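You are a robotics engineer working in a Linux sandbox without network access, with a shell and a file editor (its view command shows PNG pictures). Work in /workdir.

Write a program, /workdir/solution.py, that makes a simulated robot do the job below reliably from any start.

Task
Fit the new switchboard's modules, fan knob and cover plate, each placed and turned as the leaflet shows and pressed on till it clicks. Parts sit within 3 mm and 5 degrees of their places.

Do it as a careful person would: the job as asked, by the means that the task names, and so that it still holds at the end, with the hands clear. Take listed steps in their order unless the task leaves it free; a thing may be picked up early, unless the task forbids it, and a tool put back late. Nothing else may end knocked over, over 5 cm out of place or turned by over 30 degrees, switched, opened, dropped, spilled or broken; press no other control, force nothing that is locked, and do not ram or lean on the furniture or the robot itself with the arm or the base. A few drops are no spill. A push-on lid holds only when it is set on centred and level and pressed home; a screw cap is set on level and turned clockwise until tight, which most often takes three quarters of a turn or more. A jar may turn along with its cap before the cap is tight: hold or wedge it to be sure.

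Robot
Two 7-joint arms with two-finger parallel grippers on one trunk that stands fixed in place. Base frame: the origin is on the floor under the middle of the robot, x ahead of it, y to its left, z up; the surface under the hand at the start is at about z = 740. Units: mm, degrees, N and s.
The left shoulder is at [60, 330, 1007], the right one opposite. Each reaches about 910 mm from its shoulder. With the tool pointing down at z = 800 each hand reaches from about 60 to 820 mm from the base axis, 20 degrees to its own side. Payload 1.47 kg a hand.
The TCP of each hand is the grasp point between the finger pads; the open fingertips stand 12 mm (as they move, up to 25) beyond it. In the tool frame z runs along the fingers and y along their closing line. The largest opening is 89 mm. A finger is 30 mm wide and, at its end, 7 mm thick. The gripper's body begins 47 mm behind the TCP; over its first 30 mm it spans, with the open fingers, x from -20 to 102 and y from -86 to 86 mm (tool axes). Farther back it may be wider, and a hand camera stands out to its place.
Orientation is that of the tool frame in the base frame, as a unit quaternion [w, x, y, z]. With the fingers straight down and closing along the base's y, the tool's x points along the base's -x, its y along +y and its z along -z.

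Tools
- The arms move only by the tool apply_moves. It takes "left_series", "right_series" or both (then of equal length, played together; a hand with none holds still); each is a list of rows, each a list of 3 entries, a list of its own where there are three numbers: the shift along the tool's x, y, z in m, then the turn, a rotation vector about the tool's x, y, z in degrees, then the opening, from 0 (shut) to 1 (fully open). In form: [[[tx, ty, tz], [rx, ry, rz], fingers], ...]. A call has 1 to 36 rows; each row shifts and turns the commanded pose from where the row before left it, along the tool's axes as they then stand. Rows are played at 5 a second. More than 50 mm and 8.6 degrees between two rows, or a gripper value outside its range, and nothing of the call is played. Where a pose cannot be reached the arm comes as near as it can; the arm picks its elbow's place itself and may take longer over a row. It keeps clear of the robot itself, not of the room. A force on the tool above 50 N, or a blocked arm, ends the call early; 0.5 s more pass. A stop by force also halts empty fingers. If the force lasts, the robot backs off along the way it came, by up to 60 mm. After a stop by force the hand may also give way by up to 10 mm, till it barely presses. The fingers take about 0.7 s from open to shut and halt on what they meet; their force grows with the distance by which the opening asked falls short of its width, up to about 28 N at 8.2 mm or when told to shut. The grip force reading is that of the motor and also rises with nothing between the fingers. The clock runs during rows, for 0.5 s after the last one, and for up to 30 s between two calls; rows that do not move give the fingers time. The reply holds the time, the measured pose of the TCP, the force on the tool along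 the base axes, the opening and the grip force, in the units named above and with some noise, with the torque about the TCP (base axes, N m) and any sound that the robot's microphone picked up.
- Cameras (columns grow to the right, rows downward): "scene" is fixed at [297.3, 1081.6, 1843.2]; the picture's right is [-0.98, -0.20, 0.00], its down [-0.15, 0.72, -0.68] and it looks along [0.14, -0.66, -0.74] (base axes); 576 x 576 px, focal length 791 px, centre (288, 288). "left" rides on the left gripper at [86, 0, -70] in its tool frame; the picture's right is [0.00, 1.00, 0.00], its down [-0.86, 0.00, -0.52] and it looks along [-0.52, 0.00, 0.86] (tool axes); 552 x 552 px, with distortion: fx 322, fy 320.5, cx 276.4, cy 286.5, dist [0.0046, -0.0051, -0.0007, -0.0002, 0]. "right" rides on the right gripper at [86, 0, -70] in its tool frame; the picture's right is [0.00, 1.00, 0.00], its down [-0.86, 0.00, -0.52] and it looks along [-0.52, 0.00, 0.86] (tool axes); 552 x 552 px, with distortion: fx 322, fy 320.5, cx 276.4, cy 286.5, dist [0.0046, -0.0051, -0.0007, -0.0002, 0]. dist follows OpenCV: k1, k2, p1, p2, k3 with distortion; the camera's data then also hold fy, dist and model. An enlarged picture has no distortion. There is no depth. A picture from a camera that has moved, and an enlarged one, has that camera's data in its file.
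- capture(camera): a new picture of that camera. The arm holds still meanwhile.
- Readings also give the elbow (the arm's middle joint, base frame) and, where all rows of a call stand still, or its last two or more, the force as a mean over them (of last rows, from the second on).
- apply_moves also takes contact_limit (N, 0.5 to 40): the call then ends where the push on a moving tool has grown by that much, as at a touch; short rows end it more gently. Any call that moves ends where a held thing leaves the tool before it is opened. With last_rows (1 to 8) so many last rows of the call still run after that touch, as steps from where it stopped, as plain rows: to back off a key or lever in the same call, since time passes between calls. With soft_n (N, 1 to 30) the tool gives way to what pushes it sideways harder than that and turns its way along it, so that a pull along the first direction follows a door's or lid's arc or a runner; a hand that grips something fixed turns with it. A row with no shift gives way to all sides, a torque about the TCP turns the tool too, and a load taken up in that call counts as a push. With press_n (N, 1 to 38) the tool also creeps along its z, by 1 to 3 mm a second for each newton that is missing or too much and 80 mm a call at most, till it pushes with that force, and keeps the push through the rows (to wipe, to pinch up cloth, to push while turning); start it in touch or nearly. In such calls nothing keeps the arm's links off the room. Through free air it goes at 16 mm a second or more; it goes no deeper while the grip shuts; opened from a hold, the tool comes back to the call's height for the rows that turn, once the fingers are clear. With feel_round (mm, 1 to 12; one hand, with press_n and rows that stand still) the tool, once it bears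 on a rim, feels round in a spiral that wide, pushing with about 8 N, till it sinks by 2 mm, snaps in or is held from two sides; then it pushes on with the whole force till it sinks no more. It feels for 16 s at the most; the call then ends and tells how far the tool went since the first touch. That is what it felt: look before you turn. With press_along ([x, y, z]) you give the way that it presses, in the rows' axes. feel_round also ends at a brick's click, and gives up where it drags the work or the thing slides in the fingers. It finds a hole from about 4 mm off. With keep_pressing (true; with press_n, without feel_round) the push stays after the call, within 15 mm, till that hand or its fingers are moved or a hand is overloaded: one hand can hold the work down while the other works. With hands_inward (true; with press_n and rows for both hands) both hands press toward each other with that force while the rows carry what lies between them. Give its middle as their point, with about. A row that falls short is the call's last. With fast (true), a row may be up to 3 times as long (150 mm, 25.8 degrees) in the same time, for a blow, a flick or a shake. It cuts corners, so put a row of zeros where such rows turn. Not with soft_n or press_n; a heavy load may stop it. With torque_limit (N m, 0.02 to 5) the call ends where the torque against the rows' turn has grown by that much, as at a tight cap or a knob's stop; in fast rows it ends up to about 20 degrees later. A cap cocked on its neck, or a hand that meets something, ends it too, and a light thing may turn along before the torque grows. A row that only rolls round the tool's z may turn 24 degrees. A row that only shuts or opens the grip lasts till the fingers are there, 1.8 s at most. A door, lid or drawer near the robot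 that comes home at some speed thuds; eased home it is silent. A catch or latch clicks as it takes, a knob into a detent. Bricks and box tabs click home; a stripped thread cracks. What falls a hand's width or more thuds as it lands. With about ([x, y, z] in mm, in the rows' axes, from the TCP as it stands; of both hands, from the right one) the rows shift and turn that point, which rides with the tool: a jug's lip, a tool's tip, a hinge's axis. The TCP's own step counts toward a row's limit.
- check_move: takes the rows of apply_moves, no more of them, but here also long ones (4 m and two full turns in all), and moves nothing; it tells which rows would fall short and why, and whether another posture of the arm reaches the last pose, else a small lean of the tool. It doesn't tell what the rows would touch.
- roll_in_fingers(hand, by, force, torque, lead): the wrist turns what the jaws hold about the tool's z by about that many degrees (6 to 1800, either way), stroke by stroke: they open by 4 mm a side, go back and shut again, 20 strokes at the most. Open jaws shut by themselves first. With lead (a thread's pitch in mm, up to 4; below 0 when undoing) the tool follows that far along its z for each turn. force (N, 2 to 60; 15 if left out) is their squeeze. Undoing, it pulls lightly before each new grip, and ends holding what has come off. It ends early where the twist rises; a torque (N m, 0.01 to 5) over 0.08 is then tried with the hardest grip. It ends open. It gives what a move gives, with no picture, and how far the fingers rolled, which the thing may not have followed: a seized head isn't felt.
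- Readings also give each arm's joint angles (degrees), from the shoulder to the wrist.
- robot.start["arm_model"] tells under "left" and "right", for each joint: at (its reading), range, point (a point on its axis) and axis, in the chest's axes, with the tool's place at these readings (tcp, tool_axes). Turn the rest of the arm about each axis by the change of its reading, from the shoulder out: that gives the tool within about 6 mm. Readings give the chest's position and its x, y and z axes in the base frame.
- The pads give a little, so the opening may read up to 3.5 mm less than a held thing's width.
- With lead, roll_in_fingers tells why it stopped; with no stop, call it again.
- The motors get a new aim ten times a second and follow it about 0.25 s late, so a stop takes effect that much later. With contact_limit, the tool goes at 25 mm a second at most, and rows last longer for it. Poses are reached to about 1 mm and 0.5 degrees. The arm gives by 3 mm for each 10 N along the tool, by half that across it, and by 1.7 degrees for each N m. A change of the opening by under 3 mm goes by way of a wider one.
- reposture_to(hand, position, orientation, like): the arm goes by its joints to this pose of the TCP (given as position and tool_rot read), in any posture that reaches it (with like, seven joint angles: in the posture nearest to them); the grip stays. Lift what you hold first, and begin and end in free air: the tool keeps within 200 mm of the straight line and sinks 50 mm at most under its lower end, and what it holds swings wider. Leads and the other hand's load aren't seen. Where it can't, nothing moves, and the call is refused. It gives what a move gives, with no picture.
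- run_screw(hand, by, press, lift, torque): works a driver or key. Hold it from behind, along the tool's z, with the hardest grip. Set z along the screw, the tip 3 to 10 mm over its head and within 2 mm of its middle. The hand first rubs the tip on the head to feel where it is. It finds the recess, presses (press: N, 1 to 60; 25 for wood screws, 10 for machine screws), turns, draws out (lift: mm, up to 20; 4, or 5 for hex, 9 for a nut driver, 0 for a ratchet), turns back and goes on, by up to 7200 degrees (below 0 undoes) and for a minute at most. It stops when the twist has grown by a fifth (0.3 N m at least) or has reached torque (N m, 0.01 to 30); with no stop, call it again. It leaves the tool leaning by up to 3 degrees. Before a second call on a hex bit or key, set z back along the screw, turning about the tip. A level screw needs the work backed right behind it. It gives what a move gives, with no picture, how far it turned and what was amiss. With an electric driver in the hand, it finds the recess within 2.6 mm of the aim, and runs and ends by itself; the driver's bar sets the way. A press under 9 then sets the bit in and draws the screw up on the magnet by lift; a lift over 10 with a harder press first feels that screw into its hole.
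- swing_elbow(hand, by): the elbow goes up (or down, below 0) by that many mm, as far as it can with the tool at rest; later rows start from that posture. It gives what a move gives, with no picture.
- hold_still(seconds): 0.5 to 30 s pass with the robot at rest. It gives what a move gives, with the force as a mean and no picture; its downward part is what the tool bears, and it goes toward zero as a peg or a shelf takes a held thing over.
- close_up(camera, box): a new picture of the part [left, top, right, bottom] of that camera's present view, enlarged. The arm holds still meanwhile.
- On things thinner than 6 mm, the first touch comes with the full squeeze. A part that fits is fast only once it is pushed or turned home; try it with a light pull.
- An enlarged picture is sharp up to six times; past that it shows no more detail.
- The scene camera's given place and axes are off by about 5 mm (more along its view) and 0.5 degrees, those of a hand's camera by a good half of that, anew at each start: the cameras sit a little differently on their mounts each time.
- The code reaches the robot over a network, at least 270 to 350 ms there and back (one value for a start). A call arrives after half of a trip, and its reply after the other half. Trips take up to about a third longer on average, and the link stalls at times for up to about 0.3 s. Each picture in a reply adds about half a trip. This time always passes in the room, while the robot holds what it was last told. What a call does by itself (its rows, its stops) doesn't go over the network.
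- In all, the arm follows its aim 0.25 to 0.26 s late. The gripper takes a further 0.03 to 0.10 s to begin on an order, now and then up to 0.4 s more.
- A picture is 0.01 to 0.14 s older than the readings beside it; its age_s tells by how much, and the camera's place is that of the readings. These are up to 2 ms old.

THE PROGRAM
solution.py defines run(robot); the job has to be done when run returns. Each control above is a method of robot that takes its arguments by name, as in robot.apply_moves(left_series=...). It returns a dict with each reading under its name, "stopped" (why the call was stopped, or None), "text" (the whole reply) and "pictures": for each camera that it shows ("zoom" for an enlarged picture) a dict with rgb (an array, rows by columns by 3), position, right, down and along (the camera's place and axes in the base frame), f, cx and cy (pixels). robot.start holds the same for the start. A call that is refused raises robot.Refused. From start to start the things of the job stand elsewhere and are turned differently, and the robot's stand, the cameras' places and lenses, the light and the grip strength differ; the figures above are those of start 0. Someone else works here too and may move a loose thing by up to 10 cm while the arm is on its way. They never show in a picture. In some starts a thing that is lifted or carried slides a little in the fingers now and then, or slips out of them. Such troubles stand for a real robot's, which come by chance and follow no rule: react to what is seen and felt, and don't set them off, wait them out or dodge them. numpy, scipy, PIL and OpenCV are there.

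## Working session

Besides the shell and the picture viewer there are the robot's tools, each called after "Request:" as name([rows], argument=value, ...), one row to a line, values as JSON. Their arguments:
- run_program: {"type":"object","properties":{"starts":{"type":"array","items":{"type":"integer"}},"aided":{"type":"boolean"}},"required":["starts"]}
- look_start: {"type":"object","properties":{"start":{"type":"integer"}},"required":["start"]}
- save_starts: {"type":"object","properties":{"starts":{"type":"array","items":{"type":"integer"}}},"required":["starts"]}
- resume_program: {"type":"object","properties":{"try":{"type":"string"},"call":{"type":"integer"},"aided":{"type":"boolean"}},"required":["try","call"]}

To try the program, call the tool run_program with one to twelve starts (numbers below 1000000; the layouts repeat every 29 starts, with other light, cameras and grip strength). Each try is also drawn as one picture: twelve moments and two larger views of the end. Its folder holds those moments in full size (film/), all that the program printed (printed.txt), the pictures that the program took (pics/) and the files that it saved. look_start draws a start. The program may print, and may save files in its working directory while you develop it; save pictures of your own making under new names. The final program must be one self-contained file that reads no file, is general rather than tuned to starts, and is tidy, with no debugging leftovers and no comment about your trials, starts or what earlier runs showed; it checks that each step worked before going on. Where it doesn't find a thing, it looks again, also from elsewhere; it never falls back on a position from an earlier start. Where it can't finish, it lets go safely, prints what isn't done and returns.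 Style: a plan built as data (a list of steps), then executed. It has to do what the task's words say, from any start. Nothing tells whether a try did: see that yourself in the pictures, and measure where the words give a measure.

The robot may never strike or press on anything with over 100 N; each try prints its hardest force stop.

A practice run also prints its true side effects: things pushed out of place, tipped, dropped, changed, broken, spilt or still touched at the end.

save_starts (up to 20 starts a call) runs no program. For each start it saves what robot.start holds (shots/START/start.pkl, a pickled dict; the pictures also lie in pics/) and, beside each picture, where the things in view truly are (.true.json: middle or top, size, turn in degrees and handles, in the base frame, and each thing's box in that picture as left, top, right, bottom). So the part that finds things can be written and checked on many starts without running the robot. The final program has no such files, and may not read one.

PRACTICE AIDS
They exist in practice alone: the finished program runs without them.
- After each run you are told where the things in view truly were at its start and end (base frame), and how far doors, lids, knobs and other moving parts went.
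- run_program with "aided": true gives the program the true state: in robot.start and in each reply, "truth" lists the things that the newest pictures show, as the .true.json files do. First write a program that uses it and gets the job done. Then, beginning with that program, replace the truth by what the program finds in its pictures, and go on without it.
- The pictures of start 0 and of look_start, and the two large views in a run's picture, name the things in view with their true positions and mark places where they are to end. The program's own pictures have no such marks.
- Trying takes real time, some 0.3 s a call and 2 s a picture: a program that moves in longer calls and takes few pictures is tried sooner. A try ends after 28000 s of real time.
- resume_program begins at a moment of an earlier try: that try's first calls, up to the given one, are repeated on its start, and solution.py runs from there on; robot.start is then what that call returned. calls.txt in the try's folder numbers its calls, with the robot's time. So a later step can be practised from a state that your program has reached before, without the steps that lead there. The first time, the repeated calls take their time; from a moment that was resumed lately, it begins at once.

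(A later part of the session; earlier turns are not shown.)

```bash
cd /workdir; ls; wc -l src/*.py; cat src/a_head.py src/b_shapes.py
```

```text
base.py
build.py
dev.py
dump.py
exp.py
fit.py
hooks.py
lg
mont.py
mv.py
pics
py
runs
shots
solution.py
src
start0
stitch.py
sub.py
tmp
util.py
   84 src/a_head.py
  140 src/b_shapes.py
  270 src/c_vision.py
  190 src/d_hand.py
  139 src/e_bench.py
  203 src/f_finding.py
  180 src/g_planning.py
  431 src/h_job.py
 1637 total
"""Fits the switchboard's modules, fan knob and cover plate as the leaflet shows.

The hand cameras are calibrated on the box, and every thing is found by matching its shape to the
pictures. Each part is gripped by its face, set into the mouth of its place, let go, and only then
pressed home with the fingertips: a part that clicks while it is gripped can lever others out.
Lengths are in mm and angles in degrees; a pose is a 4 x 4 matrix in the base frame.
"""
import contextlib
import copy
import functools
import itertools
import math
from collections import Counter
from dataclasses import dataclass

import cv2
import numpy as np
from scipy.ndimage import map_coordinates
from scipy.optimize import least_squares
from scipy.spatial import ConvexHull
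from scipy.spatial.transform import Rotation


class Trouble(Exception):
    """A step did not go as planned, but can be tried again."""


class Failure(Exception):
    """The job cannot be finished."""


# ---------------------------------------------------------------- poses

def pose(position=(0, 0, 0), yaw=0.0, pitch=0.0, roll=0.0):
    (cy, sy), (cp, sp), (cr, sr) = [(math.cos(angle), math.sin(angle)) for angle in map(math.radians, (yaw, pitch, roll))]
    return np.array([[cy * cp, cy * sp * sr - sy * cr, cy * sp * cr + sy * sr, position[0]],
                     [sy * cp, sy * sp * sr + cy * cr, sy * sp * cr - cy * sr, position[1]],
                     [-sp, cp * sr, cp * cr, position[2]],
                     [0, 0, 0, 1]])


def nudge(change):
    """The pose of a shift (first three numbers) and a rotation vector (last three)."""
    matrix = np.eye(4)
    matrix[:3, :3] = Rotation.from_rotvec(np.array(change[3:], float), degrees=True).as_matrix()
    matrix[:3, 3] = change[:3]
    return matrix


def inverse(matrix):
    return np.linalg.inv(matrix)


def carry(matrix, points):
    return np.asarray(points, float) @ matrix[:3, :3].T + matrix[:3, 3]


def yaw_of(matrix):
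    return math.degrees(math.atan2(matrix[1, 0], matrix[0, 0]))


def wrap(angle):
    return (angle + 180) % 360 - 180


def heading_vector(angle):
    return np.array([math.cos(math.radians(angle)), math.sin(math.radians(angle)), 0.0])


def apart(a, b):
    """Distance and angle between two poses."""
    turn = Rotation.from_matrix(a[:3, :3].T @ b[:3, :3]).magnitude()
    return float(np.linalg.norm(a[:3, 3] - b[:3, 3])), math.degrees(turn)


def halfway(a, b):
    change = inverse(a) @ b
    return a @ nudge(np.r_[change[:3, 3], Rotation.from_matrix(change[:3, :3]).as_rotvec(degrees=True)] / 2)


def span(limit, step):
    return np.arange(-round(limit / step), round(limit / step) + 1) * step


# ---------------------------------------------------------------- shapes
# A shape is a list of convex solids from the bottom up. Its y axis points to the board's TOP.

class Solid:
    def __init__(self, outline, low, high, paint, slope=0.0):
        self.paint = paint
        self.flat = high - low < 0.2
        self.corners = np.array([(x, y, z) for x, y in outline for z in (low, high + slope * y)], float)
        self.planes = np.unique(ConvexHull(self.corners).equations.round(6), axis=0)

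    def moved(self, matrix):
        other = Solid.__new__(Solid)
        normals = self.planes[:, :3] @ matrix[:3, :3].T
        other.paint, other.flat, other.corners = self.paint, self.flat, carry(matrix, self.corners)
        other.planes = np.column_stack([normals, self.planes[:, 3] - normals @ matrix[:3, 3]])
        return other

    def distances(self, points):
        """How far outside the points are (never more than they truly are)."""
        return (self.planes[:, :3] @ points.T + self.planes[:, 3:]).max(axis=0)


def block(width, length, low, high, paint=None, x=0.0, y=0.0, slope=0.0):
    outline = [(x + i * width / 2, y + j * length / 2) for i, j in ((-1, -1), (1, -1), (1, 1), (-1, 1))]
    return Solid(outline, low, high, paint, slope)


def disc(diameter, low, high, paint, x=0.0, y=0.0):
    outline = [(x, y) + heading_vector(a)[:2] * diameter / 2 for a in range(0, 360, 15)]
    return Solid(outline, low, high, paint)


def placed(shape, matrix):
    return [solid.moved(matrix) for solid in shape]


def corners_of(shape):
    return np.concatenate([solid.corners for solid in shape])


PITCH, ROW, BODY, FACE, BOX_HEIGHT, TRAY_FLOOR, TRAY_RIM = 22.5, 34.5, 20.0, 28.9, 54.0, 4.0, 11.5
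FIRM, GENTLE = (7, 12, 15, 18), (3, 4, 5, 7)   # a hard push on the knob levers the regulator out


@dataclass(frozen=True)
class Kind:
    shape: list          # as it is seen
    bulk: list           # as it stands in the way
    widths: tuple        # between the fingers, when they close along its x or its y
    waist: float         # the height at which they hold it
    top: float           # the height at which they press it
    let_go: tuple        # the least and the most that it may be above its seat when they let go
    presses: tuple       # the forces with which it is pressed, one after the other, till it clicks
    turns: tuple = (0,)  # yaws at which it looks and fits the same


def module(units, paint, details, top=FACE, turns=(0,)):
    width = units * PITCH - 0.65
    shape = [block(width - 3.5, 38.8, 0, BODY + 0.3, "dark"), block(width, 44.55, BODY + 0.3, FACE, paint)] + details
    return Kind(shape, [solid for solid in shape if not solid.flat], (width, 44.55), 25.0, top, (10, 14), FIRM, turns)


def cover_frame(low, high):
    return ([block(44, 147, low, high, "gold", x=x) for x in (-90.5, 90.5)]
            + [block(225, length, low, high, "gold", y=y) for y, length in ((-65.5, 16), (0, 23), (65.5, 16))])


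def dots(paint, *spots):
    return [disc(size, FACE, FACE + 0.1, paint, x, y) for x, y, size in spots]


def paddle(paint, dash):
    return [block(18.1, 39.6, FACE, 30.8, paint, slope=-0.057), block(8.9, 2.9, 32.3, 32.4, dash, y=-14.65)]


KNOB = [disc(26.2, 0, 13.5, "grey"), disc(24, 13.5, 14.9, "grey")]
KINDS = {
    "rocker": module(1, "light", paddle("light", "dark"), 31.5),
    "power": module(1, "light", paddle("red", "light"), 31.5),
    "indicator": module(1, "light", [block(14.85, 29.8, FACE, 30.9, "orange")], 31.5, (0, 180)),
    "charger": module(1, "dark", [block(6.7, 14.7, FACE, FACE + 0.1, "light"),
                                  block(4.4, 12.45, FACE + 0.1, FACE + 0.2, "blue")], turns=(0, 180)),
    "blank": module(1, "light", [], turns=(0, 180)),
    "socket": module(2, "light", dots("dark", (0, 10.75, 7.5), (-8.5, -1, 4.7), (8.5, -1, 4.7),
                                      (-9.5, -11.55, 5.9), (9.5, -11.55, 5.9))),
    "regulator": module(2, "light", dots("red", (0, 17.9, 3.9)) + dots("dark", (12.65, -12.65, 2.3), (0, -17.9, 2.9))
                        + [disc(5.9, FACE, 38.3, "grey")]),
    "knob": Kind(KNOB + [block(2.05, 9.7, 14.9, 15, "light", y=7.35)], KNOB, (26.2, 26.2), 11.0, 15.0, (5, 8), GENTLE),
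    "cover": Kind(cover_frame(7.3, 7.8), cover_frame(0, 8), (None, 23.0), 7.0, 8.0, (5, 16), FIRM, (0, 180)),
}
PARTS = [kind for kind in KINDS if kind != "cover"]


def leaflet_part(depth, paint):
    """The leaflet, which leans back from its lower edge, as far as this depth."""
    return Solid([(-210, 0), (210, 0), (210, depth), (-210, depth)], 0, 3, paint, slope=1.72)


LEAFLET = leaflet_part(155, "light")
BOX_BASE = block(290, 200, -BOX_HEIGHT, -38)
BOX_ARROW = block(44, 30, -38, -37, y=86)
BOX_HOUSING = block(222.3, 144.5, -38, -0.2, "light")


@dataclass(frozen=True)
class Step:
    """A part and its place: x and y from the middle of the box's top, z of the part's underside."""
    kind: str
    place: tuple


def slot(kind, row, first, units=1):
    return Step(kind, ((first + units / 2 - 3) * PITCH, row * ROW, -BODY))


PLAN = [
    slot("rocker", 1, 0), slot("rocker", 1, 1), slot("rocker", 1, 2), slot("rocker", 1, 3),
    slot("regulator", 1, 4, 2),
    slot("socket", -1, 1, 2), slot("indicator", -1, 0),
    slot("power", -1, 3),
    slot("blank", -1, 5), slot("charger", -1, 4),
    Step("knob", (2 * PITCH, ROW, FACE - BODY)),
    Step("cover", (0.0, 0.0, 0.0)),
]


def standing_out(step):
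    """What shows of a fitted part, in the box's frame."""
    shape = KINDS[step.kind].shape
    return placed(shape[1:] if step.place[2] < 0 else shape, pose(step.place))


def box_shape(done):
    """The box with the parts of these steps in it."""
    holes = [block(KINDS[step.kind].widths[0] - 1.95, 40.85, -0.1, 0, "dark", *step.place[:2])
             for step in PLAN if step.place[2] < 0 and step not in done]
    parts = sorted((solid for step in done for solid in standing_out(step)), key=lambda s: s.corners[:, 2].min())
    return [BOX_HOUSING, block(218.2, 140.1, -0.2, -0.1, "grey")] + holes + parts
```

```bash
cd /workdir; cat src/c_vision.py
```

```text
# ---------------------------------------------------------------- pictures

CAMERA_ON_TOOL = np.array([[0, -0.8557, -0.5175, 86], [1, 0, 0, 0], [0, -0.5175, 0.8557, -70], [0, 0, 0, 1]])
# What a pixel counts for a paint, if it looks: light, dark, red, golden, or like the table or a tray.
GAINS = {
    "light": (1, -0.6, -1, -1, -1), "dark": (-0.6, 1, -1, -1, -0.8), "grey": (0.8, 0.8, -1, -1, -1),
    "red": (-0.3, -1, 1.3, -1, -0.3), "orange": (0, -0.8, -0.5, 0.3, 0.8), "blue": (0, 0.5, -1, -1, 1),
    "gold": (-0.2, -1, -1, 1, -1), "wood": (-0.8, -0.8, 0, 0, 0.8),
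    "around": (-0.7, -0.3, -0.7, -0.7, 0), "nothing": (0, 0, 0, 0, 0),
}
# In which of a picture's tones a paint differs from what lies round it, and to which side.
CONTRASTS = {"light": (0, 1), "dark": (1, -1), "grey": (1, -1), "red": (0, -1), "orange": (0, -1),
             "blue": (0, -1), "gold": (2, 1)}


def ramp(values, low, high):
    return np.clip((values - low) / (high - low), 0, 1)


def level_grid(centre, cells, cell):
    """Points on a level square, x along its columns."""
    x, y = np.meshgrid(*[np.arange(-cells, cells + 1) * cell] * 2)
    return np.dstack([x, y, 0 * x]) + centre


class Picture:
    def __init__(self, data, hand_pose, mount, tint, covered_by):
        """hand_pose is the tool's pose, mount and tint the camera's errors, covered_by the solids in its way."""
        self.data, self.hand_pose = data, hand_pose
        self.pose = hand_pose @ CAMERA_ON_TOOL @ nudge(mount)
        self.size = data["rgb"].shape[0]
        rgb = np.minimum(data["rgb"] * (tint.max() / tint), 255).astype(np.float32)
        red, green, blue = np.moveaxis(cv2.GaussianBlur(rgb, (0, 0), 0.8), 2, 0)
        least, most = rgb.min(axis=2), rgb.max(axis=2)
        warmth, golden = (red - blue) / (most + 8), (green - (red + blue) / 2) / (most + 10)
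        self.tones = np.stack([least, most + 1.5 * (most - least), green * np.clip(1 + 8 * golden, 0.3, 2.5)])
        warm, cool = ramp(warmth, 0.11, 0.23), ramp(-warmth, 0.2, 0.33)
        ground = most[(warm + cool > 0.9) & (most > 40)]
        brightness = most / (np.median(ground) if ground.size > 5000 else 130)
        warm, cool = warm * ramp(brightness, 0.22, 0.42), cool * ramp(brightness, 0.22, 0.42)
        light, neutral = ramp(brightness, 0.52, 0.87), 1 - warm - cool
        reddish, gold = warm * ramp(-golden, 0.14, 0.22), warm * ramp(golden, 0.04, 0.08)
        self.looks = np.dstack([neutral * light, neutral * (1 - light), reddish, gold]).astype(np.float32)
        self.ground = np.dstack([(warm - gold) * (brightness > 0.5), cool]).astype(np.float32)
        self.clear = np.ones(most.shape, np.uint8)
        self.blank_out(covered_by, margin=1)

    def blank_out(self, solids, margin):
        for solid in solids:
            hull = self.hull(solid.corners)[1].astype(np.int32)
            cv2.fillConvexPoly(self.clear, hull, 0)
            cv2.polylines(self.clear, [hull], True, 0, 2 * margin)

    def project(self, points):
        local = (np.asarray(points, float) - self.pose[:3, 3]) @ self.pose[:3, :3]
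        depth = np.maximum(local[..., 2], 5)
        x, y = local[..., 0] / depth, local[..., 1] / depth
        if "dist" in self.data:
            k1, k2, p1, p2, k3 = self.data["dist"]
            r2 = np.minimum(x * x + y * y, 2)
            gain = 1 + k1 * r2 + k2 * r2 ** 2 + k3 * r2 ** 3
            x, y = x * gain + 2 * p1 * x * y + p2 * (r2 + 2 * x * x), y * gain + p1 * (r2 + 2 * y * y) + 2 * p2 * x * y
        f = self.data["f"]
        return np.stack([self.data["cx"] + f * x, self.data["cy"] + self.data.get("fy", f) * y], axis=-1)

    def hull(self, corners):
        """The corners that make a convex solid's outline, and their pixels."""
        pixels = self.project(corners)
        order = cv2.convexHull(pixels.astype(np.float32), returnPoints=False)[:, 0]
        return corners[order], pixels[order]

    def shows(self, pixels, border=2):
        inside = ((pixels > border) & (pixels < self.size - border)).all(axis=-1)
        index = np.clip(pixels, 0, self.size - 1).astype(int)
        return inside & (self.clear[index[..., 1], index[..., 0]] > 0)

    def pixels_per_mm(self, point):
        return self.data["f"] / max(carry(inverse(self.pose), point)[2], 20)

    def onto_plane(self, points, z):
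        """Where the camera sees these points on the level plane at z."""
        eye = self.pose[:3, 3]
        return eye + (points - eye) * ((z - eye[2]) / (points[..., 2:] - eye[2]))

    def from_above(self, layers, centre, cells, cell):
        """Layers of the picture on level_grid(centre, cells, cell), and where they are known."""
        pixels = self.project(level_grid(centre, cells, cell)).astype(np.float32)
        layers = cv2.GaussianBlur(layers, (0, 0), max(0.4 * cell * self.pixels_per_mm(centre), 0.3))
        known = self.shows(pixels).astype(np.float32)
        return cv2.remap(layers, pixels - 0.5, None, cv2.INTER_LINEAR) * known[..., None], known

    def back_to_front(self, shape, at):
        from_top = (self.pose[:3, 3] - at[:3, 3]) @ at[:3, 2] > shape[0].corners[:, 2].max()
        return shape if from_top else shape[::-1]


# ---------------------------------------------------------------- matching shapes by their colours

def draw(picture, shape, at, centre, cells, cell, rim):
    """The gains of a shape as the picture would show it on level_grid(centre, cells, cell)."""
    paints = ["nothing", "around"] + [solid.paint for solid in picture.back_to_front(shape, at)]
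    canvas = np.zeros((4 * cells + 2,) * 2, np.uint8)
    for number, solid in enumerate(picture.back_to_front(shape, at), 2):
        flat = (picture.onto_plane(carry(at, solid.corners), centre[2]) - centre)[:, :2] * 2 / cell + 2 * cells + 0.5
        cv2.fillConvexPoly(canvas, cv2.convexHull((flat * 16).astype(np.int32)), number, shift=4)
    grown = cv2.dilate(canvas, np.ones((2 * round(2 * rim / cell) + 1,) * 2, np.uint8))
    canvas[(grown > 0) & (canvas == 0)] = 1
    gains = np.array([GAINS[paint] for paint in paints], np.float32)[canvas]
    return cv2.resize(gains, None, fx=0.5, fy=0.5, interpolation=cv2.INTER_AREA)


def match(pictures, guesses, centre, within, radius, cell, rim=2.0):
    """Slides each guess (label, shape, pose) over the level plane through centre.

    Returns (score in mm2, share of the highest possible score, label, pose) for each, best first.
    """
    cells, slack = math.ceil(radius / cell), math.ceil(within / cell)
    views = [picture.from_above(picture.looks, centre, cells + slack, cell) for picture in pictures]
    results = []
    for label, shape, at in guesses:
        scores = highest = 0
        for picture, (looks, known) in zip(pictures, views):
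            gains = draw(picture, shape, at, centre, cells, cell, rim)
            scores += cv2.matchTemplate(looks, np.ascontiguousarray(gains[..., :4] - gains[..., 4:]), cv2.TM_CCORR)
            scores += cv2.matchTemplate(known, np.ascontiguousarray(gains[..., 4]), cv2.TM_CCORR)
            highest += gains.max(axis=2).sum()
        _, best, _, (column, row) = cv2.minMaxLoc(scores)
        shift = pose(((column - slack) * cell, (row - slack) * cell, 0))
        results.append((best * cell ** 2 / len(pictures), best / highest, label, shift @ at))
    return sorted(results, key=lambda result: -result[0])


# ---------------------------------------------------------------- fitting shapes to edges

@dataclass
class Outline:
    """Points on a shape's visible edges, with the way out of their solid in the picture."""
    points: np.ndarray
    normals: np.ndarray
    tones: np.ndarray
    signs: np.ndarray
    solids: np.ndarray


def within_hull(pixels, hull, margin):
    sides = np.roll(hull, -1, axis=0) - hull
    normals = np.column_stack([sides[:, 1], -sides[:, 0]]) / (np.linalg.norm(sides, axis=1)[:, None] + 1e-9)
    return (pixels @ normals.T - (hull * normals).sum(axis=1)).max(axis=1) < margin


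def outline(picture, shape, at, spacing=1.5, hidden_by=()):
    order = picture.back_to_front(shape, at)
    hulls = [picture.hull(carry(at, solid.corners)) for solid in order]
    others = [picture.hull(solid.corners)[1] for solid in hidden_by]
    margin = 0.6 * picture.pixels_per_mm(at[:3, 3])
    pieces = []
    for number, (solid, (corners, hull)) in enumerate(zip(order, hulls)):
        ends = np.roll(corners, -1, axis=0)
        marks = np.r_[0, np.cumsum(np.linalg.norm(ends - corners, axis=1))]
        count = max(10, int(marks[-1] / spacing))
        along = (np.arange(count) + 0.5) * marks[-1] / count
        side = np.searchsorted(marks, along) - 1
        points = corners[side] + (ends - corners)[side] * ((along - marks[side]) / np.diff(marks)[side])[:, None]
        way = (np.roll(hull, -1, axis=0) - hull)[side]
        normals = np.column_stack([way[:, 1], -way[:, 0]]) / (np.linalg.norm(way, axis=1)[:, None] + 1e-9)
        pixels = picture.project(points)
        keep = picture.shows(pixels, 4)
        rivals = [h for n, (s, (_, h)) in enumerate(zip(order, hulls))
                  if n > number or (n < number and s.paint == solid.paint and not solid.flat and not s.flat)]
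        for rival in rivals + others:
            keep &= ~within_hull(pixels + normals * margin, rival, 0.3 * margin)
        label = np.tile([*CONTRASTS[solid.paint], shape.index(solid)], (keep.sum(), 1))
        pieces.append((points[keep], normals[keep], *label.T))
    return Outline(*[np.concatenate(column) for column in zip(*pieces)])


def find_edges(picture, edges, reach):
    """For each point of an outline: the pixel of the best edge within reach, and its contrast."""
    offsets = span(reach + 2, 0.5)
    pixels = picture.project(edges.points)
    across = edges.normals[:, ::-1] * (1, -1)
    profile = 0
    for aside in (-1.5, 0, 1.5):
        at = (pixels + aside * across)[:, None] + edges.normals[:, None] * offsets[:, None] - 0.5
        layer = np.broadcast_to(edges.tones[:, None], at.shape[:2])
        profile = profile + map_coordinates(picture.tones, [layer, at[..., 1], at[..., 0]], order=1, mode="nearest") / 3
    inner, outer, offsets = profile[:, :-6], profile[:, 6:], offsets[3:-3]
    step = edges.signs[:, None] * (inner - outer)
    contrast = step / (inner + outer + 30)
    best = (np.minimum(contrast, 0.05 + 0.3 * contrast) * np.exp(-0.5 * (offsets / reach) ** 2)).argmax(axis=1)
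    each = np.arange(len(best))
    weights = np.clip(step - 0.5 * step[each, best, None], 0, None) * (abs(offsets - offsets[best, None]) <= 2.5)
    offset = (weights * offsets).sum(axis=1) / (weights.sum(axis=1) + 1e-9)
    return pixels + edges.normals * offset[:, None], np.clip(contrast[each, best], 0, None)


@dataclass
class Fit:
    pose: np.ndarray
    support: float       # share of the outline that lies on an edge in the picture
    evidence: float      # the length that does, less the length that does not


def misfits(picture, shape, at, pivot, reach, spacing, hidden_by):
    """A row for each point of an outline: its miss, tolerance, contrast and weight, and how it moves with the pose."""
    edges, scale = outline(picture, shape, at, spacing, hidden_by), picture.pixels_per_mm(at[:3, 3])
    if len(edges.points) < 12:
        return np.zeros((0, 10))
    found, contrast = find_edges(picture, edges, max(reach * scale, 2))
    pixels = picture.project(edges.points)
    moved = [picture.project(carry(pivot @ nudge(0.1 * unit) @ inverse(pivot), edges.points)) for unit in np.eye(6)]
    miss, *slopes = [((other - pixels) * edges.normals).sum(axis=1) / scale for other in [found] + moved]
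    weight = ramp(contrast, 0.02, 0.12) * [0.1 if shape[n].paint == "grey" else 1 for n in edges.solids]
    return np.column_stack([miss, np.full(len(miss), max(0.35, 0.8 / scale)), contrast, weight, 10 * np.transpose(slopes)])


def refine(pictures, shape, at, freedom, reaches, pivot=None, spacing=1.5, hidden_by=()):
    """Pulls a shape onto the pictures' edges; freedom is how far it is likely to shift and turn about pivot."""
    pivot = at if pivot is None else pivot
    stiffness = np.diag(1 / np.maximum(freedom, 1e-4) ** 2)
    total, now = np.zeros(6), at
    for reach in reaches:
        rows = np.concatenate([misfits(picture, shape, now, pivot, reach, spacing, hidden_by) for picture in pictures])
        if not len(rows):
            return Fit(at, 0.0, 0.0)
        (misses, tolerance, contrast, trust), slopes = rows[:, :4].T, rows[:, 4:]
        change = np.zeros(6)
        for width in np.geomspace(np.maximum(reach, tolerance), np.maximum(reach / 4, tolerance / 2), 6):
            weights = trust / (1 + ((misses - slopes @ change) / width) ** 2) ** 2 / (3 * tolerance ** 2)
            normal = slopes.T @ (slopes * weights[:, None]) + stiffness
            change = np.linalg.solve(normal, slopes.T @ (weights * misses) - stiffness @ total)
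        total += change
        now = pivot @ nudge(total) @ inverse(pivot) @ at
    held = (abs(misses - slopes @ change) < 1.5 * tolerance) & (contrast > 0.04)
    return Fit(now, held.mean(), (2 * held - 1).sum() * spacing / len(pictures))


def contrast_across(tones, edges, pixels, distance):
    """How much the tones differ, the right way round, at this distance to either side of an outline."""
    inner, outer = [np.clip(pixels + side * distance * edges.normals, 0, tones.shape[1] - 1).astype(int) for side in (-1, 1)]
    inner, outer = [tones[edges.tones, index[..., 1], index[..., 0]] for index in (inner, outer)]
    return edges.signs * (inner - outer) / (inner + outer + 30)


def marks_seen(picture, shape, at):
    """From -1 if the marks printed on a shape are missing, to 1 if they are all there."""
    edges = outline(picture, shape, at, 1.0)
    contrast = contrast_across(picture.tones, edges, picture.project(edges.points), 0.9 * picture.pixels_per_mm(at[:3, 3]))
    votes = [2 * ramp(value, 0.02, 0.08) - 1 for value, number in zip(contrast, edges.solids) if shape[number].flat]
    return sum(votes) / max(len(votes), 15)


def scan(picture, shape, at, ranges, grain, pivot=None, spacing=2.5, hidden_by=()):
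    """Tries all shifts and turns about pivot in ranges; returns the pose whose outline meets the most edges."""
    pivot = at if pivot is None else pivot
    edges = outline(picture, shape, at, spacing, hidden_by)
    if len(edges.points) < 12:
        return at
    blur = max(0.5 * grain * picture.pixels_per_mm(at[:3, 3]), 0.7)
    tones = np.stack([cv2.GaussianBlur(tone, (0, 0), blur) for tone in picture.tones])
    local = carry(inverse(pivot), edges.points)
    shifts = np.array(list(itertools.product(*ranges[:3])), float)
    changes, scores = [], []
    for turn in itertools.product(*ranges[3:]):
        pixels = picture.project(carry(pivot, carry(nudge((0, 0, 0, *turn)), local) + shifts[:, None]))
        scores.append((np.clip(contrast_across(tones, edges, pixels, blur), -0.05, 0.15) * picture.shows(pixels)).mean(axis=1))
        changes.append(np.column_stack([shifts, np.tile(turn, (len(shifts), 1))]))
    return pivot @ nudge(np.concatenate(changes)[np.concatenate(scores).argmax()]) @ inverse(pivot) @ at
```

```bash
cd /workdir; cat src/d_hand.py src/e_bench.py
```

```text
# ---------------------------------------------------------------- a hand
# An aim is (x, y, z, heading, lean): the camera's side of the hand faces the heading, and the fingers
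# lean toward it about their closing line.

FULL_OPENING, ARM_LENGTH, WRIST_BACK, WRIST_ASIDE = 88.7, 648.8, 247.0, 76.0
PALM = block(64, 124, -70, -46)
EASY_POSTURE = [0, -30, 0, 135, 0, 60, 0]


def tool_pose(aim):
    return pose(aim[:3], aim[3], -aim[4], 180)


def raised(aim, by):
    return np.array(aim, float) + (0, 0, by, 0, 0)


def fingertip(gap):
    """How far the fingertips stand beyond the TCP; they swing on links 55 mm long."""
    return math.sqrt(55 ** 2 - (35.5 - (FULL_OPENING - gap) / 2) ** 2) - 29.85


def finger_solids(gap):
    tip = fingertip(gap)
    return [block(31, thickness, tip - start - 30, tip - start, "dark", y=side * (gap + thickness) / 2)
            for side in (-1, 1) for start, thickness in ((0, 8), (22, 18), (50, 42))]


def between(start, end, step, turn):
    """The aims on the straight way from start to end, without start."""
    change = np.asarray(end, float) - start
    count = max(1, math.ceil(np.linalg.norm(change[:3]) / step), math.ceil(np.linalg.norm(change[3:]) / turn))
    return [start + change * (n + 1) / count for n in range(count)]


class Hand:
    def __init__(self, robot, side, heard):
        """heard is the list that collects the sounds."""
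        self.robot, self.side, self.heard, self.reply = robot, side, heard, robot.start
        model = robot.start["arm_model"][side]
        self.shoulder = np.add(model["point"][0], robot.start["chest position"])
        self.opening = min(self.gap, FULL_OPENING)
        self.mount, self.tint, self.camera_shifts = np.zeros(6), np.ones(3), []
        self.commanded, self.parked = self.measured, False
        wound = -model["at"][6] * np.dot(model["axis"][6], np.array(model["tool_axes"])[2])
        self.aim = self.aim_of(self.commanded, self.bearing(self.commanded[:3, 3]) + wound)

    @property
    def gap(self):
        return self.reply[self.side + "_finger_gap"]

    @property
    def measured(self):
        w, x, y, z = self.reply[self.side + "_tool_rot"]
        matrix = pose(self.reply[self.side + "_position"])
        matrix[:3, :3] = Rotation.from_quat([x, y, z, w]).as_matrix()
        return matrix

    @property
    def strain(self):
        """How far the joints that roll stand from where the arm moves most freely."""
        return abs(np.subtract(self.reply[self.side + "_joint angles"], EASY_POSTURE)[[0, 2, 4]]).max()

    @staticmethod
    def aim_of(matrix, near_heading):
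        heading = math.degrees(math.atan2(matrix[0, 1], -matrix[1, 1]))
        lean = math.degrees(math.atan2(matrix[2, 0], -matrix[2, 2]))
        return np.r_[matrix[:3, 3], near_heading + wrap(heading - near_heading), lean]

    def bearing(self, point):
        return math.degrees(math.atan2(point[1] - self.shoulder[1], point[0] - self.shoulder[0]))

    def twist(self, aim):
        """How far the wrist is turned from the middle of its range."""
        return wrap(aim[3] - self.bearing(carry(tool_pose(aim), (0, 0, -WRIST_BACK))))

    def unwound(self, aim):
        """The same aim, with its heading counted the way that the wrist can turn."""
        aim = np.array(aim, float)
        aim[3] = self.bearing(carry(tool_pose(aim), (0, 0, -WRIST_BACK))) + self.twist(aim)
        return aim

    def spare_reach(self, aim):
        x, y, z = carry(inverse(tool_pose(aim)), self.shoulder)
        return ARM_LENGTH - math.hypot(z + WRIST_BACK, math.hypot(x, y) - WRIST_ASIDE)

    def comfortable(self, aim, spare):
        """Is the aim well within the arm's reach, not too close in, and away from the wrist's stop?"""
        wrist = carry(tool_pose(aim), (0, 0, -WRIST_BACK))
        return self.spare_reach(aim) > spare and wrist[0] > 230 and abs(self.twist(aim)) < 150

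    def rows(self, aims):
        rows, last = [], self.commanded
        for aim in aims:
            change, last = inverse(last) @ tool_pose(aim), tool_pose(aim)
            turn = Rotation.from_matrix(change[:3, :3]).as_rotvec(degrees=True)
            rows.append([(change[:3, 3] / 1000).tolist(), turn.tolist(), float(self.opening / FULL_OPENING)])
        return rows

    def can_follow(self, waypoints):
        """Asks the robot whether the arm gets through these aims."""
        aims = []
        for waypoint in waypoints:
            aims += between(aims[-1] if aims else self.aim, waypoint, 1000, 45)
        try:
            reply = self.listen(self.robot.check_move(**{self.side + "_series": self.rows(aims[:36])}))
        except self.robot.Refused:
            return False
        return "would fall short" not in reply["text"]

    def listen(self, reply):
        self.heard += [line for line in reply["text"].splitlines() if line.startswith("heard")]
        return reply

    def play(self, rows, **options):
        self.reply = self.listen(self.robot.apply_moves(**{self.side + "_series": rows}, **options))

    def move(self, *waypoints, step=44.0, touch=None):
        """Goes through the aims; with touch, only until it pushes with that force. True if it got there."""
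        aims = []
        for waypoint in waypoints:
            aims += between(aims[-1] if aims else self.aim, waypoint, step, 6.8)
        for first in range(0, len(aims), 36):
            some = aims[first:first + 36]
            self.play(self.rows(some), **({"contact_limit": touch} if touch else {}))
            off, turned = apart(tool_pose(some[-1]), self.measured)
            if self.reply["stopped"] or off > 10 or turned > 3:
                self.take_stock()
                return False
            # Rows are relative, so their errors add up: the next move makes up for half of what is missed.
            self.aim, self.commanded = some[-1], halfway(tool_pose(some[-1]), self.measured)
        return True

    def settle(self):
        """Makes up for what the hand has missed its aim by, sideways."""
        for _ in range(2):
            if np.linalg.norm(self.measured[:2, 3] - self.aim[:2]) > 1.1:
                self.move(self.aim)

    def take_stock(self):
        """The hand's aim is where it stands."""
        self.commanded = self.measured
        self.aim = self.unwound(self.aim_of(self.commanded, 0))

    def unwind(self):
        with contextlib.suppress(self.robot.Refused):
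            self.reply = self.listen(self.robot.reposture_to(
                hand=self.side, position=self.reply[self.side + "_position"],
                orientation=self.reply[self.side + "_tool_rot"], like=EASY_POSTURE))
            self.take_stock()

    def holds(self, width):
        return -4.5 < self.gap - width < 2

    def open_to(self, opening):
        self.opening = min(opening, FULL_OPENING)
        self.play([[[0, 0, 0], [0, 0, 0], float(self.opening / FULL_OPENING)]])

    def picture(self, data):
        camera = pose(data["position"])
        camera[:3, :3] = Rotation.from_matrix(np.column_stack([data["right"], data["down"], data["along"]])).as_matrix()
        hand_pose = camera @ inverse(CAMERA_ON_TOOL)
        # The camera's place is finer than the TCP's reading, but is given with an offset of its own.
        if len(self.camera_shifts) < 6:
            self.camera_shifts.append(hand_pose[:3, 3] - self.measured[:3, 3])
        hand_pose[:3, 3] -= np.mean(self.camera_shifts, axis=0)
        return Picture(data, hand_pose, self.mount, self.tint, placed(finger_solids(self.gap) + [PALM], hand_pose))

    def look(self):
        return self.picture(self.listen(self.robot.capture(camera=self.side))["pictures"][self.side])

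    def view_from(self, matrix):
        """The camera's pose, with the tool at this pose."""
        return matrix @ CAMERA_ON_TOOL @ nudge(self.mount)

    def pixel_of(self, point, matrix):
        x, y, z = carry(inverse(self.view_from(matrix)), point)
        lens, z = self.robot.start["pictures"][self.side], max(z, 5)
        return np.array([lens["cx"] + lens["f"] * x / z, lens["cy"] + lens["f"] * y / z]), lens["f"] / z

    def look_at(self, point, radius):
        """An enlarged picture of what lies within radius of a point."""
        size = self.robot.start["pictures"][self.side]["rgb"].shape[0]
        pixel, scale = self.pixel_of(point, self.measured)
        half = float(np.clip(radius * scale, size / 12, size / 2 - 1))
        u, v = np.clip(pixel, half, size - half).tolist()
        reply = self.listen(self.robot.close_up(camera=self.side, box=[u - half, v - half, u + half, v + half]))
        return self.picture(reply["pictures"]["zoom"])


# ---------------------------------------------------------------- what stands where, and ways round it

TABLE_HEIGHT = 740.0
MAP_CENTRE, MAP_CELLS, MAP_CELL = np.array([300.0, 0, 0]), 190, 4
HAND_BODY = [block(46, 96, -77, -43), block(80, 124, -200, -68), block(72, 64, -125, -52, x=76), block(124, 124, -320, -200)]


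def skin(solid, step):
    """Points all over a block."""
    low, high = solid.corners.min(axis=0), solid.corners.max(axis=0)
    ticks = [np.linspace(a, b, math.ceil((b - a) / step) + 1) for a, b in zip(low, high)]
    grid = np.array(list(itertools.product(*ticks)))
    return grid[(np.isclose(grid, low) | np.isclose(grid, high)).any(axis=1)]


@functools.lru_cache(maxsize=None)
def hand_points(gap):
    fingers = finger_solids(gap)
    return np.concatenate([skin(solid, step) for solid, step in zip(fingers + HAND_BODY, (5, 10, 15) * 2 + (20, 20, 20, 40))])


def clearance(aim, points, obstacles):
    points = carry(tool_pose(aim), points)
    return min(solid.distances(points).min() for solid in obstacles)


@dataclass(eq=False)
class Thing:
    kind: str
    pose: np.ndarray
    astray: bool = False   # it is tipped over or lies on the box, and has to be stood on the table first

    @property
    def middle(self):
        return carry(self.pose, (0, 0, KINDS[self.kind].waist))


class Bench:
    """What is known of the table and the things on it."""

    def __init__(self):
        self.table, self.box, self.leaflet = TABLE_HEIGHT, None, None
        self.things, self.trays, self.done = [], [], []
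        self.wood, self.blue = np.zeros((2, 2 * MAP_CELLS + 1, 2 * MAP_CELLS + 1), np.uint8)
        self.edge = None

    def missing(self):
        """The kinds of which fewer are known than are still to be fitted."""
        return list(self.wanted() - Counter(thing.kind for thing in self.things))

    def wanted(self):
        return Counter(step.kind for step in PLAN if step not in self.done)

    def add(self, thing):
        self.things = [other for other in self.things if np.linalg.norm(other.middle - thing.middle) > 15] + [thing]

    def seats(self, step):
        return [self.box @ pose(step.place, turn) for turn in KINDS[step.kind].turns]

    def in_mouth(self, step):
        """The thing that sits in this step's place and has only to be pressed, or None."""
        for thing, seat in itertools.product(self.things, self.seats(step)):
            square = (abs(carry(inverse(seat), thing.pose[:3, 3])) < (2.5, 2.5, 18)).all() and apart(seat, thing.pose)[1] < 6
            if thing.kind == step.kind and square and not thing.astray:
                return thing
        return None

    def map_ground(self, picture):
        """Notes where the picture shows the bare table and the blue trays."""
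        ground = picture.from_above(picture.ground, MAP_CENTRE + (0, 0, self.table), MAP_CELLS, MAP_CELL)[0]
        for layer, seen in ((self.wood, ground[..., 0]), (self.blue, ground[..., 1])):
            layer |= cv2.morphologyEx((seen > 0.7).astype(np.uint8), cv2.MORPH_OPEN, np.ones((5, 5), np.uint8))
        patches = [patch for patch in patches_of(self.wood) if cv2.contourArea(patch) > 20000]
        self.edge = cv2.convexHull(np.concatenate(patches)) if patches else None
        closed = cv2.morphologyEx(self.blue * self.top(inset=0), cv2.MORPH_CLOSE, np.ones((9, 9), np.uint8))
        self.trays = [cv2.convexHull(patch) for patch in patches_of(closed) if cv2.contourArea(patch) > 8000]

    def top(self, inset):
        """The cells of the map that lie this far within the table's edge."""
        cells = np.zeros_like(self.wood)
        if self.edge is not None:
            cv2.fillConvexPoly(cells, np.int32((self.edge - MAP_CENTRE[:2]) / MAP_CELL + MAP_CELLS), 1)
        return cv2.erode(cells, np.ones((2 * round(inset / MAP_CELL) + 1,) * 2, np.uint8))

    def over_table(self, point):
        return self.edge is None or depth_in(self.edge, point) > 5

    def on_box(self, point):
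        return self.box is not None and (abs(carry(inverse(self.box), point)[:2]) < (112, 73)).all()

    def floor(self, point):
        """The height at which a part would stand at this point."""
        if self.on_box(point):
            return self.box[2, 3]
        return self.table + TRAY_FLOOR * any(depth_in(tray, point) > 0 for tray in self.trays)

    def standing(self, without=None):
        solids = [] if self.leaflet is None else [LEAFLET.moved(self.leaflet @ pose((0, -12, 0)))]
        if self.box is not None:
            solids += placed([BOX_ARROW] + box_shape(self.done), self.box)
        for thing in self.things:
            if thing is not without:
                solids += placed(KINDS[thing.kind].bulk, thing.pose)
        return [solid for solid in solids if not solid.flat]

    def obstacles(self, without=None):
        solids = [block(4000, 4000, 0, self.table)] + self.standing(without)
        if self.box is not None:
            solids.append(BOX_BASE.moved(self.box))
        for middle, (width, length), yaw in map(cv2.minAreaRect, self.trays):
            rims = [block(7, length, 0, TRAY_RIM, x=side * (width / 2 - 3)) for side in (-1, 1)]
            rims += [block(width, 7, 0, TRAY_RIM, y=side * (length / 2 - 3)) for side in (-1, 1)]
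            solids += placed([block(width, length, 0, TRAY_FLOOR)] + rims, pose((*middle, self.table), yaw))
        return solids

    def free_spots(self, without):
        """Level places with room round them, on the table and in the trays."""
        level = [solid for solid in self.obstacles(without) if solid.corners[:, 2].max() > self.table + TRAY_FLOOR + 1]
        seen = cv2.erode((self.wood | self.blue) * self.top(inset=20), np.ones((9, 9), np.uint8))
        points = level_grid(MAP_CENTRE + (0, 0, self.table + 8), MAP_CELLS, MAP_CELL)[::7, ::7][seen[::7, ::7] > 0]
        room = np.min([solid.distances(points) for solid in level + self.shadows(without)], axis=0)
        return [np.r_[point[:2], self.floor(point)] for point in points[room > 42]]

    def shadows(self, without):
        """The room under things that overhang the table."""
        solids = [solid for thing in self.things if thing is not without for solid in placed(KINDS[thing.kind].bulk, thing.pose)]
        return [Solid(solid.corners[:, :2], 0, solid.corners[:, 2].max(), None) for solid in solids]


def depth_in(outline, point):
    return cv2.pointPolygonTest(outline, (float(point[0]), float(point[1])), True)


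def patches_of(layer):
    """The outlines of a map's patches, in mm."""
    outlines = cv2.findContours(layer, cv2.RETR_EXTERNAL, cv2.CHAIN_APPROX_SIMPLE)[0]
    return [np.float32((outline[:, 0] - MAP_CELLS) * MAP_CELL + MAP_CENTRE[:2]) for outline in outlines]
```

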